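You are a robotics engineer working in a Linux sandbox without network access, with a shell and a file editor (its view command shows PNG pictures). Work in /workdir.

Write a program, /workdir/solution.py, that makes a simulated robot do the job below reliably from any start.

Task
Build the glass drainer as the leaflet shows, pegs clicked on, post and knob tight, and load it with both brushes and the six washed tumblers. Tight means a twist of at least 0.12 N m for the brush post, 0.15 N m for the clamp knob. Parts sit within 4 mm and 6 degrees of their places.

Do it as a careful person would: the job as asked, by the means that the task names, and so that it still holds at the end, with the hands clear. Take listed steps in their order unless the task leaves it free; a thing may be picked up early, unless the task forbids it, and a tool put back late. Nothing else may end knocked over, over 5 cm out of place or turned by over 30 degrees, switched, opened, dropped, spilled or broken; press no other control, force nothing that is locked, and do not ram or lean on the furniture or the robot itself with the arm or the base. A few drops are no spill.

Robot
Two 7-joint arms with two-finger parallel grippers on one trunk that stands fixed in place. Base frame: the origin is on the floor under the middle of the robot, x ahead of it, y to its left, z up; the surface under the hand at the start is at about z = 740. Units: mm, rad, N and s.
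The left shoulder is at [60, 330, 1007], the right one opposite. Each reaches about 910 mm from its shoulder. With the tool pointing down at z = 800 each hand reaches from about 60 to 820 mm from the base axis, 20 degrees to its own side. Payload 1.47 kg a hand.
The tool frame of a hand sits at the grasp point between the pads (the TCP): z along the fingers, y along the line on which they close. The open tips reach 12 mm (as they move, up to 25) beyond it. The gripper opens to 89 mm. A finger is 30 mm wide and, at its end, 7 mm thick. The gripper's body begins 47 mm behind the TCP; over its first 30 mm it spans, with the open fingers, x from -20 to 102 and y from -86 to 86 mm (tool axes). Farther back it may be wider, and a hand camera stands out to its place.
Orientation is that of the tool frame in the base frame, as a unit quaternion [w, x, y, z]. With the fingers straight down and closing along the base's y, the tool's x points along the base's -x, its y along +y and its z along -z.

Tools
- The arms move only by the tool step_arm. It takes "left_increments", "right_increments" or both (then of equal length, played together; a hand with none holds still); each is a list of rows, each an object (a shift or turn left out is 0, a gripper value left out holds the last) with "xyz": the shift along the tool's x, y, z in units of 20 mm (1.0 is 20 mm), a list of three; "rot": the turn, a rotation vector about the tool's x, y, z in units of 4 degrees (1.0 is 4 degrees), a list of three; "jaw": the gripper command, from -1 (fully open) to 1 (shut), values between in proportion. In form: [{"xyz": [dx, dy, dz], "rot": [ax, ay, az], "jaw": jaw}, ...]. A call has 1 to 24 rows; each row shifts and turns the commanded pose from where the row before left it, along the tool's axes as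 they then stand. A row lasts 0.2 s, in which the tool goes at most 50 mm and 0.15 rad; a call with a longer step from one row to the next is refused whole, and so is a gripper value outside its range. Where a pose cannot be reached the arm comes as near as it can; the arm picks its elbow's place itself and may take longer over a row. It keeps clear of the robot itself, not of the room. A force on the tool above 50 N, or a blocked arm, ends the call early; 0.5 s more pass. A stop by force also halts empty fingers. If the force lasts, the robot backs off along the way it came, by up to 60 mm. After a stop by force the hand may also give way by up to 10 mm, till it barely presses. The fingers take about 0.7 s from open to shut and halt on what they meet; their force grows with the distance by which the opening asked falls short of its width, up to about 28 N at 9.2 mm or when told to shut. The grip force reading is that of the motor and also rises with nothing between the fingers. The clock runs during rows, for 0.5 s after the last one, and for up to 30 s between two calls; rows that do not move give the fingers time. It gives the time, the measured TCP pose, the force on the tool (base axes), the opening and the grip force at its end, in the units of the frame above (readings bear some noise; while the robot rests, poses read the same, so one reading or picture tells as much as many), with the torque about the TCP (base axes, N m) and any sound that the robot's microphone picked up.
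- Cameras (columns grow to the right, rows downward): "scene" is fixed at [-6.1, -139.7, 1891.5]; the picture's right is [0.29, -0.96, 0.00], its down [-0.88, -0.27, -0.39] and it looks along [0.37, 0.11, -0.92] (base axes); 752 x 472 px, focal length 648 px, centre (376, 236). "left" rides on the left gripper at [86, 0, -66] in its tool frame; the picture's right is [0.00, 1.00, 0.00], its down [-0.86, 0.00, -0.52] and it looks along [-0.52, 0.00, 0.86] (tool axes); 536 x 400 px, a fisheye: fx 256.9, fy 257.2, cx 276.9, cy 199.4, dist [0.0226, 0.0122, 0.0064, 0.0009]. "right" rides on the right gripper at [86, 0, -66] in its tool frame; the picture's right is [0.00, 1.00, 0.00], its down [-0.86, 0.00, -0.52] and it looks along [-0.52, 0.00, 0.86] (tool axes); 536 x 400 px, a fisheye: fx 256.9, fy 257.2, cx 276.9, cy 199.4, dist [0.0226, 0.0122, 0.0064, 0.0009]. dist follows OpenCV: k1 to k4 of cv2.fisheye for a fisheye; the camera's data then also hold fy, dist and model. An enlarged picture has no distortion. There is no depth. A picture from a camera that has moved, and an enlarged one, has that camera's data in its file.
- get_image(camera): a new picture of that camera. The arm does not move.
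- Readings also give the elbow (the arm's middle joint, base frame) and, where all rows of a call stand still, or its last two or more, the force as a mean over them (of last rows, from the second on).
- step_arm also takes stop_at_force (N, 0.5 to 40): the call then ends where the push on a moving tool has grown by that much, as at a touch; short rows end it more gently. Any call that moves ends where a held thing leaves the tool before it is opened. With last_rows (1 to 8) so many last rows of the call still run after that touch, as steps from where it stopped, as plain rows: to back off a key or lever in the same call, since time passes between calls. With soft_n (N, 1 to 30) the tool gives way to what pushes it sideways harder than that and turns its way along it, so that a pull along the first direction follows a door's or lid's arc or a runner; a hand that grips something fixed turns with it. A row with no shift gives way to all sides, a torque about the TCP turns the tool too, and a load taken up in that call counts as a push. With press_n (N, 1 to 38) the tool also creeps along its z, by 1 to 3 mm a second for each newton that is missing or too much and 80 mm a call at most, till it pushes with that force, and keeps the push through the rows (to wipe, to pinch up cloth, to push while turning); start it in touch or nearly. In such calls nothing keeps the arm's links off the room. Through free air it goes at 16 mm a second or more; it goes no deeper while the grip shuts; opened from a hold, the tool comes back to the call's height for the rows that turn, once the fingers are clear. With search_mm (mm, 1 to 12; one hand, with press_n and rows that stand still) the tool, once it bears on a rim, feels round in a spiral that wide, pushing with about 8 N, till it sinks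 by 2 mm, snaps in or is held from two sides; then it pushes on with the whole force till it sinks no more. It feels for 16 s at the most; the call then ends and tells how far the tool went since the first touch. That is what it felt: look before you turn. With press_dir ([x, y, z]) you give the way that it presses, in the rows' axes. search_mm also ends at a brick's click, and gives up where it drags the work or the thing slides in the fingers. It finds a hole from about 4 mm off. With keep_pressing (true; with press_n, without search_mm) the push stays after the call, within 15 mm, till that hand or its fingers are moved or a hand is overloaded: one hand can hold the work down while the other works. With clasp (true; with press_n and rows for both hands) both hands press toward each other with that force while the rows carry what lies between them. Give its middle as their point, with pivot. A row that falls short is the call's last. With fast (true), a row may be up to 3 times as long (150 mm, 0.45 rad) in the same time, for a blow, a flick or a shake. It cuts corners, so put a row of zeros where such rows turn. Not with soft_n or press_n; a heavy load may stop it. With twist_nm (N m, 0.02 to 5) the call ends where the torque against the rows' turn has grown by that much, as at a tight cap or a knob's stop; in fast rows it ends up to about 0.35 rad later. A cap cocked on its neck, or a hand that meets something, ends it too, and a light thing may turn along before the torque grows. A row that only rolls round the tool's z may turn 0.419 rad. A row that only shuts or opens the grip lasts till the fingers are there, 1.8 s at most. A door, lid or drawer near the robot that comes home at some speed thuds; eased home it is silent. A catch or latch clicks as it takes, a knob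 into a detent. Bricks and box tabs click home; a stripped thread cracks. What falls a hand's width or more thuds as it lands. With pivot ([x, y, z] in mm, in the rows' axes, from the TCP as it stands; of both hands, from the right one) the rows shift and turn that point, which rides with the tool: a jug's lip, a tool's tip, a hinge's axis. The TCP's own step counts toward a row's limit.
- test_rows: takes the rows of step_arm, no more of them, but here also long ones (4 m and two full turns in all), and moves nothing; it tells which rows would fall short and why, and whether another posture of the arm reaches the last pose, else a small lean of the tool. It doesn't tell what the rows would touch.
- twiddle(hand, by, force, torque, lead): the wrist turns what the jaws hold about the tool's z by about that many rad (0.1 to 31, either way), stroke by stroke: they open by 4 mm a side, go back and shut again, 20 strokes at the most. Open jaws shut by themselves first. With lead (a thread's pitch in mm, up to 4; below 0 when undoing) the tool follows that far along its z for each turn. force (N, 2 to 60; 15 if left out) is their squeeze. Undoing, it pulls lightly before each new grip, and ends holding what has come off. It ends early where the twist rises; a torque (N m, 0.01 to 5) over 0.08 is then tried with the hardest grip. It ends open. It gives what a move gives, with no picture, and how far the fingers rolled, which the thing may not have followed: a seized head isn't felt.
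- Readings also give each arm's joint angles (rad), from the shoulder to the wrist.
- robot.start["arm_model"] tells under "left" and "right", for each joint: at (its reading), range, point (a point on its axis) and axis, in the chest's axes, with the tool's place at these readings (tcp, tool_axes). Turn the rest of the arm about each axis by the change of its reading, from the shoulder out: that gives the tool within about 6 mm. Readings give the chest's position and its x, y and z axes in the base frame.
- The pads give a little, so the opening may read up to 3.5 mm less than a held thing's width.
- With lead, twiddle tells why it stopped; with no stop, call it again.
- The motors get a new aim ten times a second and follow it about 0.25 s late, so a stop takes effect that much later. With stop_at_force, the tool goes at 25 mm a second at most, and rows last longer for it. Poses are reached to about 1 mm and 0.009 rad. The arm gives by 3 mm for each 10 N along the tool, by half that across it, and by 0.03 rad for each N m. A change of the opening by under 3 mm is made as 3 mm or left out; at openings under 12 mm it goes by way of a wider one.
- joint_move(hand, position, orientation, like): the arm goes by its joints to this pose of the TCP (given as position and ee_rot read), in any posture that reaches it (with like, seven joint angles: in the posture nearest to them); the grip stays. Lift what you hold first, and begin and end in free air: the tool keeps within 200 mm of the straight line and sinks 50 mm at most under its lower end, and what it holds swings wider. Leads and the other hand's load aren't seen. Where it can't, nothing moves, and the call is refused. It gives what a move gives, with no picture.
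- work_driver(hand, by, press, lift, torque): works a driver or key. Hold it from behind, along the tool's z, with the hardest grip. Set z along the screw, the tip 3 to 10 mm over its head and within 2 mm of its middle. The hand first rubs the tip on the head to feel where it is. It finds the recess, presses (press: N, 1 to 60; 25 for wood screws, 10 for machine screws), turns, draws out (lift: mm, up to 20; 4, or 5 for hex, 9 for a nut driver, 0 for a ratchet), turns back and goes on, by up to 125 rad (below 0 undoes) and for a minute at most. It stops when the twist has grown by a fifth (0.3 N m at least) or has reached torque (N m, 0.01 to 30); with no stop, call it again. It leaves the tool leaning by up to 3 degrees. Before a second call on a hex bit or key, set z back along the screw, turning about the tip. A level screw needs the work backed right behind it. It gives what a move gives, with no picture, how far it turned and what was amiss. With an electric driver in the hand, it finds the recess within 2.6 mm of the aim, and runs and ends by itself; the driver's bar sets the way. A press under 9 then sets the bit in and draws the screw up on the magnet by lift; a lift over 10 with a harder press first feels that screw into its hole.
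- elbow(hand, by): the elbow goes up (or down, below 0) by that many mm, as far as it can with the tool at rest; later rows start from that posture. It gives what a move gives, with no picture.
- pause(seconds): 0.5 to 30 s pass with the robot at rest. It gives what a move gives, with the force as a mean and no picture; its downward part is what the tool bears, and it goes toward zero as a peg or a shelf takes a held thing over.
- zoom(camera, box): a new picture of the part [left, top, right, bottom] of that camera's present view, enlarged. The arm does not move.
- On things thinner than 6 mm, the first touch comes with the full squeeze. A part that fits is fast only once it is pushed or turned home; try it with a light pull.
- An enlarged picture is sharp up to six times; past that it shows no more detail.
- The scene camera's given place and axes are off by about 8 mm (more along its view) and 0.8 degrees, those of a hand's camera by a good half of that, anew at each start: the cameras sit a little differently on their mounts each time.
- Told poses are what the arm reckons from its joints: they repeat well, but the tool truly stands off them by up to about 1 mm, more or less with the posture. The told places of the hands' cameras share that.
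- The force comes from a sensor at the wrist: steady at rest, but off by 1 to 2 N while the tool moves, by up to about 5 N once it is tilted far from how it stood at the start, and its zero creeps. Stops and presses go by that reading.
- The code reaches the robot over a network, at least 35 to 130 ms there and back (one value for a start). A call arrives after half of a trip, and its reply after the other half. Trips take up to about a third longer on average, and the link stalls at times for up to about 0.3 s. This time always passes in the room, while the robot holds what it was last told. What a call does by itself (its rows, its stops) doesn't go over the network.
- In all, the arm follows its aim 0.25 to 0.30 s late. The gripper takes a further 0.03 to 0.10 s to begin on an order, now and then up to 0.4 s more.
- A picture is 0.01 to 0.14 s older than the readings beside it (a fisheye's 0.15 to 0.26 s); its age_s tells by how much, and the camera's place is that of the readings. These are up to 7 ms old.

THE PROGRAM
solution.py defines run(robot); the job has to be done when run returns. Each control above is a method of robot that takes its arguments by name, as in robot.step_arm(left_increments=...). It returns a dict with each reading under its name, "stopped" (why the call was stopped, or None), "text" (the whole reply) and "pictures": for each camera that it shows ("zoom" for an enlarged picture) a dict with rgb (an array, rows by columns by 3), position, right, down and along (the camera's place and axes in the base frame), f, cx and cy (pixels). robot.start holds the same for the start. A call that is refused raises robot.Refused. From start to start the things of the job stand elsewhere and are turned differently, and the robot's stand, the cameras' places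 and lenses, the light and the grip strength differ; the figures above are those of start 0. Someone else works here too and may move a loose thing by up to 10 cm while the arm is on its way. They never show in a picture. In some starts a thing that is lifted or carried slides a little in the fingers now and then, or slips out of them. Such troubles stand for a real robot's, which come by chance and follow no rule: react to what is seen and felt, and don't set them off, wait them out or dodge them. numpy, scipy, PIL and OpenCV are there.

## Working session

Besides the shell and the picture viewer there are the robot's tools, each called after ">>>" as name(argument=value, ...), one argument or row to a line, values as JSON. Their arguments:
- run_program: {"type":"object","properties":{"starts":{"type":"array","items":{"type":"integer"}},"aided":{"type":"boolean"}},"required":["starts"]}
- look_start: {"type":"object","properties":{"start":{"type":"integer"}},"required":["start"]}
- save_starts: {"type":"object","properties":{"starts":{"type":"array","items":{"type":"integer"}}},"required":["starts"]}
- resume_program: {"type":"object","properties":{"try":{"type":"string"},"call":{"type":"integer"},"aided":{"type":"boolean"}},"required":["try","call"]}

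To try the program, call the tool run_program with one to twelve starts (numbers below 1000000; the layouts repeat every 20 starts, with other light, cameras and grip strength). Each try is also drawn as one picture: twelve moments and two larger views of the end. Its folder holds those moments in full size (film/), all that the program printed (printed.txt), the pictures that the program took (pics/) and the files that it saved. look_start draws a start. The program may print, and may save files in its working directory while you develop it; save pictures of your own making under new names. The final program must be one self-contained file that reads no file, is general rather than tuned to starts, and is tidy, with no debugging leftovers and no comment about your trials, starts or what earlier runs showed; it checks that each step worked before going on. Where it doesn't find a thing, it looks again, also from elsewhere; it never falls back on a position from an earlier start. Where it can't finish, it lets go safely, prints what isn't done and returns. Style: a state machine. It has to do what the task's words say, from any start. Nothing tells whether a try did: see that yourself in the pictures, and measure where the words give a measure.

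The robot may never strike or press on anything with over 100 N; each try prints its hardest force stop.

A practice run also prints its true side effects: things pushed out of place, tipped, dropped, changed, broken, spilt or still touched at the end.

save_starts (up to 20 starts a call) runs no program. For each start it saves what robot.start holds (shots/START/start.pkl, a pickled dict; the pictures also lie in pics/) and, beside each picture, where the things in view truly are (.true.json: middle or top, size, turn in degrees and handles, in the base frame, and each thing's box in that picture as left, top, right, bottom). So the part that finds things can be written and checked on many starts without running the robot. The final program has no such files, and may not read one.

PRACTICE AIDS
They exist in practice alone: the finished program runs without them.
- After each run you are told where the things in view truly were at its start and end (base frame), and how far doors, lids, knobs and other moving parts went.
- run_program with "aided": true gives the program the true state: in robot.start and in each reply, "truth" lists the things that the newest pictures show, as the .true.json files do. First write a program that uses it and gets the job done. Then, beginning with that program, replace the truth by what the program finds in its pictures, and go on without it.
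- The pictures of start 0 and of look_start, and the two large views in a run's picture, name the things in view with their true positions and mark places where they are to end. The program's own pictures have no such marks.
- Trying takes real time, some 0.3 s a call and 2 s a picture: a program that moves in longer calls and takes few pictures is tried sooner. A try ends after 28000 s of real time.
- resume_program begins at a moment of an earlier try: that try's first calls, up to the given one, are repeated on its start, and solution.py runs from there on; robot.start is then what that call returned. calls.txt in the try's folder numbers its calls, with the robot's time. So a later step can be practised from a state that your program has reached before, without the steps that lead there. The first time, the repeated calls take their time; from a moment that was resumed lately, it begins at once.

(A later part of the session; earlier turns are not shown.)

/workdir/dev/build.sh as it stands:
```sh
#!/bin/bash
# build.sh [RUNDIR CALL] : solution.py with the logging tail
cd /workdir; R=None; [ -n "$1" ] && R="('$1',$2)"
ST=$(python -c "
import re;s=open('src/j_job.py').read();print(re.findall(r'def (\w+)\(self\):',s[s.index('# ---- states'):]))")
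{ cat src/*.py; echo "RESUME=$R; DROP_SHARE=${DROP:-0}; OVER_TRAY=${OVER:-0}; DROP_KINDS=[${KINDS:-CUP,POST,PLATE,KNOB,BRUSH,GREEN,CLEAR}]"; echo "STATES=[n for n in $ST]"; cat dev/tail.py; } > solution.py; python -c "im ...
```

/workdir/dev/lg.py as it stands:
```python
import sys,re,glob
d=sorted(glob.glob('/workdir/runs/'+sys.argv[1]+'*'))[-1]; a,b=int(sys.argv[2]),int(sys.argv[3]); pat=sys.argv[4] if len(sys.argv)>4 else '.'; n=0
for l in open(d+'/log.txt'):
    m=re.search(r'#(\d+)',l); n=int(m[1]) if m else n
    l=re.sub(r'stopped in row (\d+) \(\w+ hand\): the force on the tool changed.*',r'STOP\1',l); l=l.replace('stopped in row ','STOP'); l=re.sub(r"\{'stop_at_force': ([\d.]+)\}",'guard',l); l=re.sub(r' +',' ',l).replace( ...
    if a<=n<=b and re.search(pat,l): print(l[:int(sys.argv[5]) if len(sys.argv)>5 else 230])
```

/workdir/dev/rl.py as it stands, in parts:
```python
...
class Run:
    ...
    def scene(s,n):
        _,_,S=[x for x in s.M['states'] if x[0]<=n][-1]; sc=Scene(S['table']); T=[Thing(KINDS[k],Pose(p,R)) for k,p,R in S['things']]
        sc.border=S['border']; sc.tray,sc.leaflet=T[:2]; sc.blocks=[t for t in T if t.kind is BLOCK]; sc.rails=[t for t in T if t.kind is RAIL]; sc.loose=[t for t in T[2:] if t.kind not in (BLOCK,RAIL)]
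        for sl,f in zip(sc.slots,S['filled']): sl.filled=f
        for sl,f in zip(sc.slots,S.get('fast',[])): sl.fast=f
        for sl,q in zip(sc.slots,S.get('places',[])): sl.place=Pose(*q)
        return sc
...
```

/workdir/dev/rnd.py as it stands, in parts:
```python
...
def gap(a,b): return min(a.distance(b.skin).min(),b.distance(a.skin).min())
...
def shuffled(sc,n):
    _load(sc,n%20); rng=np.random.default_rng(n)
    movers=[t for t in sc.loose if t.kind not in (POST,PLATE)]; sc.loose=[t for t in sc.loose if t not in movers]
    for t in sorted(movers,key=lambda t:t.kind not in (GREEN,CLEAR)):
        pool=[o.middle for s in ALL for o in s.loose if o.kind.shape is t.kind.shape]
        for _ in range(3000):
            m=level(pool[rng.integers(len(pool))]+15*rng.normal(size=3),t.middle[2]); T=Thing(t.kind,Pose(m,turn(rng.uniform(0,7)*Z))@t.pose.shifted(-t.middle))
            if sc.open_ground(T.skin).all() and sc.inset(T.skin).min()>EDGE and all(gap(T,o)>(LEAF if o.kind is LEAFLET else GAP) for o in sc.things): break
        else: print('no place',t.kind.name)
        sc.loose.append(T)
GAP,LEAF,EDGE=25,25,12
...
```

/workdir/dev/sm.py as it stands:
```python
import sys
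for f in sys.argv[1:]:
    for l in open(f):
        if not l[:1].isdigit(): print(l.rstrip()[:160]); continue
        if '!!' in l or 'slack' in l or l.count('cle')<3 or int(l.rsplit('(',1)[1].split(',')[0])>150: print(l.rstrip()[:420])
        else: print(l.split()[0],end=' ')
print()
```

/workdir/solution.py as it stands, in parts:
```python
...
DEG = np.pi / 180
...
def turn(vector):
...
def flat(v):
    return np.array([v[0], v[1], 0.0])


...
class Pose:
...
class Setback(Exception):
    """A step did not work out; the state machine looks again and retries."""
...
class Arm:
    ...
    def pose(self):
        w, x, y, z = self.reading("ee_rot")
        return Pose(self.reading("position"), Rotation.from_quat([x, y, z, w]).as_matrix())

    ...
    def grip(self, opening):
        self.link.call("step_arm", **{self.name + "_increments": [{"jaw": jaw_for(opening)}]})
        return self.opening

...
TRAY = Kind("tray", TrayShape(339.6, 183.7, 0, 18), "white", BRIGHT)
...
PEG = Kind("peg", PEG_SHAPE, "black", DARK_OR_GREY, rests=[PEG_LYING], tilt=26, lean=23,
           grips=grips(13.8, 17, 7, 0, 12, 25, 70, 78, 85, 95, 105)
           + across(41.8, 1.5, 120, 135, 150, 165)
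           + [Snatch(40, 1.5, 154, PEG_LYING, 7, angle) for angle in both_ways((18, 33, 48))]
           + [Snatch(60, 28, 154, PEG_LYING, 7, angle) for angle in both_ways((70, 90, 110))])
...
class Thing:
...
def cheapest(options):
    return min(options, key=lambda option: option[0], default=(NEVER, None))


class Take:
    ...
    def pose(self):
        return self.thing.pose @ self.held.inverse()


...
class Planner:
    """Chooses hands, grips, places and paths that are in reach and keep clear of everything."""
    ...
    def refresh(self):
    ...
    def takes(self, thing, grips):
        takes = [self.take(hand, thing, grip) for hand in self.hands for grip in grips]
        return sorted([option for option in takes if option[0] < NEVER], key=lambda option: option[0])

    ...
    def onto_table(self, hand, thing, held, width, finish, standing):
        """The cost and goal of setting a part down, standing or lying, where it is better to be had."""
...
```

```bash
cd /workdir/dev; python - <<'E'
s=open('rnd.py').read()
s=s.replace("""    for t in sorted(movers""","""    if n>=200:
        for _ in range(200):
            T=Thing(TRAY,Pose(sc.tray.pose.p+flat(rng.normal(size=3)*20),turn((rng.normal()*5*DEG+np.pi*(rng.random()<0.35))*Z)@sc.tray.pose.R))
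            if all(gap(T,o)>GAP for o in sc.things if o is not sc.tray): sc.tray=T; break
    for t in sorted(movers""")
open('rnd.py','w').write(s)
E
export OMP_NUM_THREADS=1; nohup nice python rnd.py $(seq 200 249) > ../tmp/r1.txt 2>&1 &
nohup nice python rnd.py $(seq 250 299) > ../tmp/r2.txt 2>&1 &
cd /workdir; bash dev/build.sh; cat >> solution.py <<'E'
LIMIT=900; ALLG=list(PEG.grips); NEW=ALLG[-3:]; TODO=[NEW[1],NEW[0],NEW[2]]
_plan=Planner.plan; SEEN=[]
def plan(self,slot):
    if not TODO: DEV['job'].takes=999; raise Setback('end of test')
    PEG.grips=[TODO.pop(0)]; self.refresh(); opts=[]
    for t in [t for t in self.scene.loose if t.kind is PEG and not t.upright]:
        PEG_G=PEG.grips
        for cost,take in self.takes(t,PEG_G)[:1]: opts.append((cost,take))
    PEG.grips=ALLG; take=cheapest(opts)[1]
    return take,self.onto_table(take.hand,take.thing,take.held,take.grip.width,{take.hand:0},False)[1]
Planner.plan=plan
E
```

```text
(no output)
```

>>> run_program(
  starts=[19,13],
)

```text
start 19: the program ran to its end; ended at 288 s after 128 calls; force stops 0; side effects: none; picture: runs/047_start19/film.png
truly, at the start (base frame, mm): 
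truly, at the end (base frame, mm): 
#40 setback in choose: 'NoneType' object has no attribute 'hand'
#76 looking for the peg again
#79 setback in choose: end of test
#128 not done: 6 x peg, 2 x cup, 1 x post, 1 x plate, 1 x knob, 2 x brush, 3 x green tumbler, 3 x clear tumbler
calls 128 sim 288 real 352

start 13: the program ran to its end; ended at 280 s after 132 calls; force stops 0; side effects: none; picture: runs/047_start13/film.png
truly, at the start (base frame, mm): 
truly, at the end (base frame, mm): 
#51 setback in choose: 'NoneType' object has no attribute 'hand'
#83 setback in choose: end of test
#132 not done: 6 x peg, 2 x cup, 1 x post, 1 x plate, 1 x knob, 2 x brush, 3 x green tumbler, 3 x clear tumbler
calls 132 sim 280 real 342
```

```bash
cd /workdir; for s in 19 13; do echo "--- $s"; python dev/lg.py 047_start$s 36 84 2>/dev/null | grep -v "found" | cut -c1-190 | head -48; done
```

```text
--- 19
 #38 t87 24 R [557.3 -471.9 1040.8] w 88.7 F [0. 0.8 0.4]
 #39 t89 7 R [491.2 -671.2 1040.9] w 88.7 F [0.2 0.4 -0.1]
 #40 t91 joint_move R [489.6 -669.9 1040.2] w 88.7 F [0.2 0.3 -0.2]
== choose #40 t91 real121
>> setback in choose: 'NoneType' object has no attribute 'hand'
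== recover #40 t91 real121 peg
== survey #40 t91 real121 peg
 #41 t112 11 L [350.6 315.7 1078.4] w 88.7 F [-0.2 0. 0.]
 #45 t116 6 L [480.4 247.4 1080.3] w 88.7 F [-0.4 -0.5 0.1]
 #49 t119 8 L [701. 407.5 1069.4] w 88.7 F [-0.3 -0.5 -0.2]
 #53 t124 10 L [429.5 526.5 1061.2] w 88.7 F [-0.3 -0.3 0.]
 #57 t128 8 L [489.3 670.7 1038.4] w 88.7 F [0. -0.1 0.1]
 fit 0 tray pic12 e3 sup 0.98 tool-d [-0.8 -1.1 -0.1] mid [-0.8 -1.1 -0.1] rot [0. -0. -0.] at [599.3 101.4 739.6]
== choose #57 t128 real163 peg
 plan right pitch 154 [384.4 -280.2 760.5] -> [490.1 -402.1 760.3] table
== approach #57 t128 real163 peg
 #58 t142 24 R [376.9 -232.5 833.] w 48.4 F [0.7 -0.4 0.]
 #59 t143 1 R [377. -232.7 832.9] w 48.4 F [0.3 -0.1 0.5]
 fit 1 peg pic20 e10 sup 0.95 tool-d [0.3 0.1 0.4] mid [0.2 0.5 0.2] rot [0.6 0. -0.5] at [384.5 -280.7 760.5]
== pick #61 t145 real175 peg
 #62 t146 1 R [377.2 -235.2 820.8] w 48.4 F [0.2 0. 0.6]
 #63 t149 11 R guard [377.5 -234.7 770.4] w 48.4 F [0.2 0.1 0.6]
 #64 t150 1 R [377.1 -235. 770.4] w 13.7 F [0.2 0.2 0.7]
== carry #64 t150 real178 peg
 #65 t156 24 R [573.3 -321.6 956.9] w 13.7 F [-0.3 0. 0.3]
 #66 t161 23 R [466.3 -441.9 796.] w 13.7 F [0.1 0.3 -0.1]
 fit 2 peg pic21 e0.8 sup 0.20 tool-d [-4.4 0. 4.2] mid [-2.8 0. 1.9] rot [0. -6.6 0.] at [490.4 -402.1 780.1]
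 fit 3 peg pic21 e3 sup 0.23 tool-d [-4.1 -0. 3.6] mid [-2.5 0. 1.3] rot [0. -6.3 0.] at [490.3 -402.4 780.8]
 fit 4 peg pic21 e9 sup 0.15 tool-d [-3.6 0.4 1.9] mid [-1.7 0.3 -0.7] rot [-0.2 -7.4 0.2] at [490.5 -403.5 782.3]
 fit 5 peg pic21 e18 sup 0.23 tool-d [-4.9 0.4 4.5] mid [-3. 0.2 1.9] rot [-0.2 -7.2 0.2] at [490.7 -402.3 779.7]
== set_down #68 t162 real195 peg
 #69 t164 1 R [465.6 -441.9 779.9] w 13.7 F [0.1 0.4 -0.1]
 #70 t165 4 R guard [466.1 -441.6 769.8] w 13.7 F [-0.3 0.4 0.1] STOP4
 #71 t166 1 R [466.1 -441.5 769.8] w 35.6 F [-0.1 0.3 -0.1]
 #72 t168 5 R [465.7 -441.8 833.5] w 35.6 F [0. 0.3 -0.1]
== choose #72 t168 real201 peg
 plan right pitch 154 [490.4 -402.3 760.5] -> [469.9 -437.1 760.3] table
== approach #72 t168 real201 peg
 #73 t174 24 R [457.6 -434.8 916.4] w 47.5 F [0.2 0.2 0.1]
 #74 t176 8 R [455.1 -434.4 832.5] w 47.5 F [0.2 0.4 0.4]
 fit 6 peg pic22 e10 sup 0.43 tool-d [-0.8 -6.5 -0.9] mid [2.3 -0.4 2.6] rot [11.9 -0. -10.6] at [487.1 -396.6 760.5]
== relocate #76 t178 real210 peg
>> looking for the peg again
 #77 t181 13 R [466.4 -426.7 965.4] w 88.7 F [0. 0. 0.1]
== choose #79 t182 real215 peg
!! setback end of test
>> setback in choose: end of test
== recover #79 t182 real215 peg
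--- 13
 #37 t78 18 R [488.6 -669.5 1040.1] w 88.9 F [-0.2 0.1 0.]
 #38 t80 joint_move R [490.5 -670. 1040.1] w 88.9 F [0.2 0. 0.4]
== choose #38 t80 real109
 plan right pitch 154 [736.9 -514.2 760.7] -> [554.4 -605. 760.5] table
== approach #38 t80 real110 peg
 #39 t102 18 R [692.2 -533. 833.] w 35.9 F [-1. 0.2 0.2]
 fit 0 peg pic12 e10 sup 0.92 tool-d [-0.9 -0.2 -1.] mid [-0.9 -0.5 -1.] rot [-0.4 0. 0.4] at [735.6 -514.6 760.7]
== pick #41 t104 real126 peg
 #42 t105 1 R [691.1 -534. 820.2] w 35.9 F [-1.3 0.3 0.4]
 #43 t107 11 R guard [691.6 -534.7 770.6] w 35.9 F [-0.9 0.3 0.2]
 #44 t109 1 R [691.5 -534.4 770.6] w 14.0 F [-1. 0.2 0.1]
== carry #44 t109 real130 peg
 #45 t113 18 R [547.4 -653.9 795.] w 14.0 F [-1.2 0. -0.4]
 fit 1 peg pic13 e0.8 sup 0.95 tool-d [-0.6 0.8 2.4] mid [0.1 0.9 1.5] rot [-0.1 -2.3 -0.3] at [555.5 -604.8 783.3]
 fit 2 peg pic13 e3 sup 0.95 tool-d [-0.6 0.8 2.4] mid [0.1 0.9 1.5] rot [-0.1 -2.3 -0.3] at [555.5 -604.8 783.3]
== set_down #47 t114 real137 peg
 #48 t115 1 R [546.3 -653.8 779.9] w 14.0 F [-1.5 -0.1 -0.7]
 #49 t117 4 R guard [546.6 -654.2 769.4] w 14.0 F [-0.9 -0.2 0.6] STOP4
 #50 t118 1 R [546.6 -654.2 769.3] w 35.5 F [-1.4 -0.1 0.1]
 #51 t120 5 R [545.7 -654.7 832.6] w 35.5 F [-1.2 0.1 -0.3]
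== choose #51 t120 real143 peg
>> setback in choose: 'NoneType' object has no attribute 'hand'
== recover #51 t120 real143 peg
== survey #51 t120 real143 peg
 #52 t125 24 R [490.1 -670.8 1039.6] w 35.5 F [0. 0.1 -0.1]
 #53 t126 1 R [490.5 -670.7 1040.] w 35.5 F [-0.3 -0.1 0.2]
 #54 t129 11 L [349.1 317.2 1078.8] w 88.9 F [0.1 0.1 -0.2]
 #58 t132 6 L [479.7 246.5 1079.9] w 88.9 F [0.5 -0.5 -0.2]
 #62 t136 8 L [700. 407.7 1070.5] w 88.9 F [0.2 0. -0.1]
 #66 t140 10 L [430.1 526.7 1058.7] w 88.9 F [0.2 -0.1 -0.3]
 #70 t144 8 L [489.4 669.6 1039.2] w 88.9 F [-0.1 0.2 0.2]
 fit 3 tray pic14 e3 sup 1.00 tool-d [0.3 -0.5 -0.3] mid [0.3 -0.5 -0.3] rot [0. -0. -0.1] at [572.5 -54.5 740.]
== choose #70 t144 real180 peg
 plan right pitch 154 [561.1 -605.9 760.7] -> [413.8 -609.7 760.5] table
== approach #70 t144 real180 peg
 #71 t159 21 R [543. -649.2 832.3] w 48.0 F [-1.1 0.2 0.4]
 fit 4 peg pic22 e10 sup 0.92 tool-d [-0.8 -0.3 -0.8] mid [-0.8 -0.5 -0.9] rot [-0.4 0. 0.3] at [560.1 -606.5 760.7]
== pick #73 t160 real191 peg
 #74 t161 1 R [542.2 -649.4 820.3] w 48.0 F [-1.1 0.2 0.2]
 #75 t164 11 R guard [542.3 -649.8 770.4] w 48.0 F [-1.1 0.1 -0.1]
 #76 t165 1 R [542.6 -650.3 771.3] w 13.7 F [-0.4 -0.6 1.9]
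== carry #76 t165 real194 peg
 #77 t169 14 R [407.7 -657.2 796.4] w 13.7 F [-1. 0.1 -0.3]
 fit 5 peg pic23 e0.8 sup 0.20 tool-d [-3.8 0.1 3.5] mid [-2.8 0.1 1.9] rot [-0.1 -4.3 0.] at [414. -610.5 780.6]
 fit 6 peg pic23 e3 sup 0.14 tool-d [-2.1 -0.1 -0.1] mid [-1.6 -0.1 -0.8] rot [0. -1.9 -0.] at [413.1 -611.7 784.3]
 fit 7 peg pic23 e9 sup 0.25 tool-d [-5.4 -0.2 5.6] mid [-3.4 -0.2 2.8] rot [0.1 -7.9 -0.1] at [414. -609.8 778.1]
 fit 8 peg pic23 e18 sup 0.20 tool-d [-2.3 -0.8 -7.5] mid [-1.4 -0.7 -8.8] rot [0.4 -3.8 -0.2] at [409.6 -616.2 789.1]
== set_down #79 t170 real201 peg
```

```bash
cd /workdir; pgrep -af rnd.py; wc -l tmp/r1.txt tmp/r2.txt; python dev/sm.py tmp/r[12].txt; ls src; wc -l src/*.py; awk 'length > 120 {print FILENAME": "FNR": "length}' src/*.py; nproc
```

```text
  13 tmp/r1.txt
  13 tmp/r2.txt
  26 total
200 201 202 203 204 205 206 207 208 209 210 211 212 250 t31 rows2140 pegR78^ pegR pegR85^ pegR pegR78^ pegR pegR78^ pegR pegR120_ pegR78^ pegR pegR154_ pegR85^ pegR cupL cupR15 posR^ posL rgl plaL knoL rgl bruR30 bruR15 greL greL greL cleR cleL cleL (999, 'pegR85^ put')
251 252 253 254 255 t25 rows878 pegR78^ pegR pegR85^ pegR pegR85^ pegR pegR85^ pegR pegR85^ pegR !!no peg is to be had!! !!no peg is to be had!! !!no peg is to be had!! !!no peg is to be had!! !!no peg is to be had!! !!no peg is to be had!! !!no peg is to be had!! !!no peg is to be had!! !!no peg is to be had!! (134, 'pegR85^ take')
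256 257 258 259 t54 rows2124 pegR78^ pegR pegR85^ pegR pegR85^ pegR12 pegR85^ pegR pegR85^ pegR12 pegR105_ pegR85^ pegL cupL cupL posR^ posL rgl plaL knoL rgl bruR^ bruL bruR^ bruL greL greL greL cleL15 cleL cleL (999, 'pegR85^ put')
260 261 262 
a_geometry.py
b_motion.py
c_vision.py
d_parts.py
e_finding.py
f_calibration.py
g_scene.py
h_hand.py
j_job.py
   108 src/a_geometry.py
   217 src/b_motion.py
   286 src/c_vision.py
   243 src/d_parts.py
   176 src/e_finding.py
    40 src/f_calibration.py
   258 src/g_scene.py
   433 src/h_hand.py
   400 src/j_job.py
  2161 total
2
```

```bash
cd /workdir; cat src/a_geometry.py src/b_motion.py
```

```text
"""Builds the glass drainer as its leaflet shows, and loads it with the brushes and the tumblers.

The hand cameras survey the table. A thing is spotted by its colour and located by laying its outline on the pictures'
edges. A state machine (Job, at the end of the file) then fills the drainer's slots in the leaflet's order: it looks
again before each pick, measures how the part lies in the fingers, feels it into its slot and checks the outcome. After
a setback it surveys the table afresh. Lengths are in mm and angles in rad, unless said otherwise.
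"""

import copy
import math
from collections import Counter
from functools import cached_property, lru_cache
from itertools import accumulate, islice

import cv2
import numpy as np
from scipy import fft, ndimage
from scipy.spatial.distance import cdist
from scipy.spatial.transform import Rotation

DEG = np.pi / 180
X, Y, Z = np.eye(3)


# --------------------------------------------------------------------------- geometry

def unit(v):
    v = np.asarray(v, float)
    return v / np.maximum(np.linalg.norm(v, axis=-1, keepdims=True), 1e-12)


def norm(v):
    return float(np.sqrt(np.vdot(v, v)))


def turn(vector):
    x, y, z = map(float, vector)
    angle = max(math.hypot(x, y, z), 1e-9)
    a, b, c = math.sin(angle) / angle, (1 - math.cos(angle)) / angle ** 2, math.cos(angle)
    return np.array([[c + b * x * x, b * x * y - a * z, b * x * z + a * y],
                     [b * x * y + a * z, c + b * y * y, b * y * z - a * x],
                     [b * x * z - a * y, b * y * z + a * x, c + b * z * z]])


def turn_vector(matrix):
    return cv2.Rodrigues(matrix)[0][:, 0]


def cross(a, b):
    return a[..., [1, 2, 0]] * b[..., [2, 0, 1]] - a[..., [2, 0, 1]] * b[..., [1, 2, 0]]


def swing(a, b):
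    """The shortest rotation vector that takes direction a to direction b."""
    axis = cross(a, b)
    if norm(axis) < 1e-9 and a @ b < 0:
        return np.pi * unit(cross(a, X if abs(a[0]) < 0.9 else Y))
    return unit(axis) * np.arctan2(norm(axis), a @ b)


def heading(angle):
    return np.array([np.cos(angle), np.sin(angle), 0.0])


def bearing(v):
    return np.arctan2(v[1], v[0])


def wrap(angle):
    return (angle + np.pi) % (2 * np.pi) - np.pi


def flat(v):
    return np.array([v[0], v[1], 0.0])


def level(v, z):
    return np.array([v[0], v[1], z])


def downward(side, pitch=0.0):
    """Tool axes with the camera on the side of that bearing; pitch swings the fingers toward the camera's side."""
    return turn(Z * side) @ np.diag([1.0, -1.0, -1.0]) @ turn(Y * pitch)


class Pose:
    def __init__(self, p=(0, 0, 0), R=np.eye(3)):
        self.p, self.R = np.array(p, float), np.array(R, float)

    def __matmul__(self, other):
        return Pose(self.p + self.R @ other.p, self.R @ other.R)

    def __call__(self, points):
        return np.asarray(points, float) @ self.R.T + self.p

    def inverse(self):
        return Pose(-self.R.T @ self.p, self.R.T)

    def shifted(self, v):
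        return Pose(self.p + v, self.R)

    def at_height(self, z):
        return Pose(level(self.p, z), self.R)

    @property
    def axis(self):
        return self.R[:, 2]


# --------------------------------------------------------------------------- arms

ROW_MM, ROW_RAD, ROWS_PER_CALL = 46.0, 0.14, 24
FULL_OPENING = 89.0


class Setback(Exception):
    """A step did not work out; the state machine looks again and retries."""


class Chain:
    """Kinematics of one arm, used to foresee what it can reach."""

    def __init__(self, model, chest):
        self.zero = np.array(model["at"])
        self.points = chest(model["point"])
        self.axes = unit(model["axis"]) @ chest.R.T
        self.tool = chest @ Pose(model["tcp"], np.array(model["tool_axes"]).T)
        self.low, self.high = np.array(model["range"]).T
        self.roll_sense = np.sign(self.axes[6] @ self.tool.axis)
        self.twists = np.zeros((7, 4, 4))
        self.twists[:, :3, :3] = cross(np.eye(3), self.axes[:, None])
        self.twists[:, :3, 3] = cross(self.points, self.axes)

    def forward(self, joints):
        """The tool's pose, and a point and the direction of each joint's axis."""
        angles = (joints - self.zero)[:, None, None]
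        steps = np.eye(4) + np.sin(angles) * self.twists + (1 - np.cos(angles)) * (self.twists @ self.twists)
        frames = np.array(list(accumulate(steps, np.matmul)))
        R, t = frames[:, :3, :3], frames[:, :3, 3]
        points, axes = (np.einsum("nij,nj->ni", R, vectors) for vectors in (self.points, self.axes))
        return Pose(t[6], R[6]) @ self.tool, points + t, axes

    def solve(self, joints, goal, rounds=6):
        """Least joint motion toward the goal; returns the joints and how far short they stay (mm)."""
        for i in range(rounds + 1):
            pose, points, axes = self.forward(joints)
            error = np.concatenate([(goal.p - pose.p) / 300, turn_vector(goal.R @ pose.R.T)])
            if i == rounds or norm(error) < 1e-3:
                break
            J = np.vstack([cross(axes, pose.p - points).T / 300, axes.T])
            step = J.T @ np.linalg.solve(J @ J.T + 2e-4 * np.eye(6), error)
            joints = joints + step * min(1.0, 0.6 / np.abs(step).max())
        return joints, 300 * norm(error)

    def slack(self, joints):
        """How far (rad) the posture is from a joint's end and from the stretched arm."""
        return min((joints - self.low).min(), (self.high - joints).min(), joints[3] - 0.45)

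    def follow(self, joints, poses):
        """The joints along a path and the least slack on it (below 0: not feasible)."""
        track, least = [], np.inf
        for pose in poses:
            joints, short = self.solve(joints, pose)
            track.append(joints)
            least = min(least, self.slack(joints) if short < 2 else -1.0)
        return track, least

    def spheres(self, joints):
        """Upper arm, forearm and wrist as centres and radii."""
        shoulder, _, elbow, _, wrist, _, flange = self.forward(joints)[1]
        centres = np.vstack([np.linspace(shoulder, elbow, 4), np.linspace(elbow, wrist, 7)[1:], (wrist + flange) / 2])
        return centres, np.r_[np.full(9, 60.0), 72, 55]


def line(start, goal, winding=0, step=ROW_MM, turn_step=ROW_RAD, ease=True):
    """Poses along a straight move; winding adds whole turns about the tool's own axis."""
    tilt = swing(start.axis, goal.axis)
    rest = (turn(tilt) @ start.R).T @ goal.R
    roll = np.arctan2(rest[1, 0], rest[0, 0]) + 2 * np.pi * winding
    length = max(norm(goal.p - start.p) / step, np.hypot(norm(tilt), roll) / turn_step)
    weights = np.ones(max(1, int(np.ceil(length))))
    if ease and length > 0.5:
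        weights = np.r_[0.4, np.ones(max(1, int(np.ceil(length - 1.1)))), 0.5, 0.2]
    return [Pose(start.p + t * (goal.p - start.p), turn(t * tilt) @ start.R @ turn(t * roll * Z))
            for t in np.cumsum(weights) / weights.sum()]


def rows_along(start, poses):
    rows = []
    for pose in poses:
        step = start.inverse() @ pose
        rows.append({"xyz": (step.p / 20).tolist(), "rot": (turn_vector(step.R) / (4 * DEG)).tolist()})
        start = pose
    return rows


def jaw_for(opening):
    return float(np.clip(1 - 2 * opening / FULL_OPENING, -1, 1))


class Link:
    """The line to the robot; keeps the newest readings and counts the snaps that were heard."""

    def __init__(self, robot):
        self.robot, self.readings, self.moved, self.snaps = robot, robot.start, True, 0

    def call(self, name, **arguments):
        try:
            reply = getattr(self.robot, name)(**arguments)
        except self.robot.Refused as refusal:
            raise Setback(f"{name} was refused: {refusal}")
        if "left_position" in reply:
            self.readings, self.moved = reply, name != "pause"
        self.snaps += "snap" in reply["text"]
        return reply

    def settle(self):
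        if self.moved:
            self.call("pause", seconds=0.7)


class Arm:
    def __init__(self, link, name):
        start = link.robot.start
        self.link, self.name = link, name
        self.side = 1 if name == "left" else -1
        self.chain = Chain(start["arm_model"][name], Pose(start["chest position"], np.array(start["chest axes"]).T))
        self.shoulder = self.chain.points[0]
        self.aim = self.pose

    def reading(self, key):
        return np.array(self.link.readings[f"{self.name}_{key}"], float)

    @property
    def pose(self):
        w, x, y, z = self.reading("ee_rot")
        return Pose(self.reading("position"), Rotation.from_quat([x, y, z, w]).as_matrix())

    @property
    def joints(self):
        return self.reading("joint angles")

    @property
    def opening(self):
        return float(self.reading("width"))

    def posture(self, pose):
        """Elbow-up joints for a pose and their slack."""
        out = flat(pose.p - 200 * pose.axis - self.shoulder)
        roll = wrap(bearing(pose.R[:, 1]) + np.pi / 2 - bearing(out))
        seed = np.array([-self.side * bearing(out), (norm(out) - 400) / 330, 0, 1.9, 0, 1.2, self.side * roll])
        joints, short = self.chain.solve(seed, pose, rounds=14)
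        joints[6] = wrap(joints[6])
        return joints, self.chain.slack(joints) if short < 2 else -short

    def twist(self, joints, pose):
        """How far (rad) a joint has strayed from the elbow-up posture."""
        return np.abs(wrap(joints - self.posture(pose)[0])).max()

    def route(self, start, joints, goal, **pace):
        """The straight move to the goal, wound the way the wrist can go: poses, joints and slack."""
        poses = line(start, goal, **pace)
        track, slack = self.chain.follow(joints, poses)
        if abs(track[-1][6]) > np.pi:
            poses = line(start, goal, -int(np.sign(track[-1][6] * self.chain.roll_sense)), **pace)
            track, slack = self.chain.follow(joints, poses)
        return poses, track, slack

    def play(self, poses, opening=None, still=0, **options):
        return play_together(self.link, {self: poses}, {self: opening}, still, **options)

    def go(self, poses, opening=None):
        """Plays a path through free air."""
        reply = self.play(poses, opening)
        if ended_early(reply):
            raise Setback(f"the {self.name} arm did not get there: {reply['stopped'] or 'out of reach'}")

    def move(self, goal, opening=None, step=ROW_MM):
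        self.go(line(self.aim, goal, step=step), opening)

    def feel_down(self, drop, force=4.0, step=4.0):
        """Sinks slowly until it meets something; returns how much of the way is left."""
        goal = self.aim.shifted(-drop * Z)
        self.play(line(self.aim, goal, step=step, ease=False), stop_at_force=force)
        return self.pose.p[2] - goal.p[2]

    def press_down(self, force, rows, aside=0 * Z):
        self.play([self.aim.shifted(aside)], still=rows - 1, press_n=force, press_dir=(self.aim.R.T @ -Z).tolist())

    def grip(self, opening):
        self.link.call("step_arm", **{self.name + "_increments": [{"jaw": jaw_for(opening)}]})
        return self.opening

    def unwind(self, pose):
        """Go by the joints to the elbow-up posture."""
        x, y, z, w = Rotation.from_matrix(pose.R).as_quat()
        self.link.call("joint_move", hand=self.name, position=pose.p.tolist(), orientation=[w, x, y, z],
                       like=self.posture(pose)[0].tolist())
        self.aim = pose if norm(self.pose.p - pose.p) < 2 else self.pose


def ended_early(reply):
    return bool(reply["stopped"]) or "out of reach" in reply["text"]


def play_together(link, paths, openings=None, still=0, **options):
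    """Plays the arms' paths at once; ends at the first call that is stopped or falls short."""
    count = max(len(poses) for poses in paths.values()) + still
    paths = {arm: poses + [poses[-1] if poses else arm.aim] * (count - len(poses)) for arm, poses in paths.items()}
    for first in range(0, count, ROWS_PER_CALL):
        arguments = {}
        for arm, poses in paths.items():
            part = poses[first:first + ROWS_PER_CALL]
            rows = rows_along(arm.aim, part)
            if openings and openings.get(arm) is not None:
                rows[0]["jaw"] = jaw_for(openings[arm])
            arguments[arm.name + "_increments"] = rows
        reply = link.call("step_arm", **arguments, **options)
        ended = ended_early(reply)
        for arm, poses in paths.items():
            arm.aim = arm.pose if ended or "press_n" in options else poses[first:first + ROWS_PER_CALL][-1]
        if ended:
            break
    return reply
```

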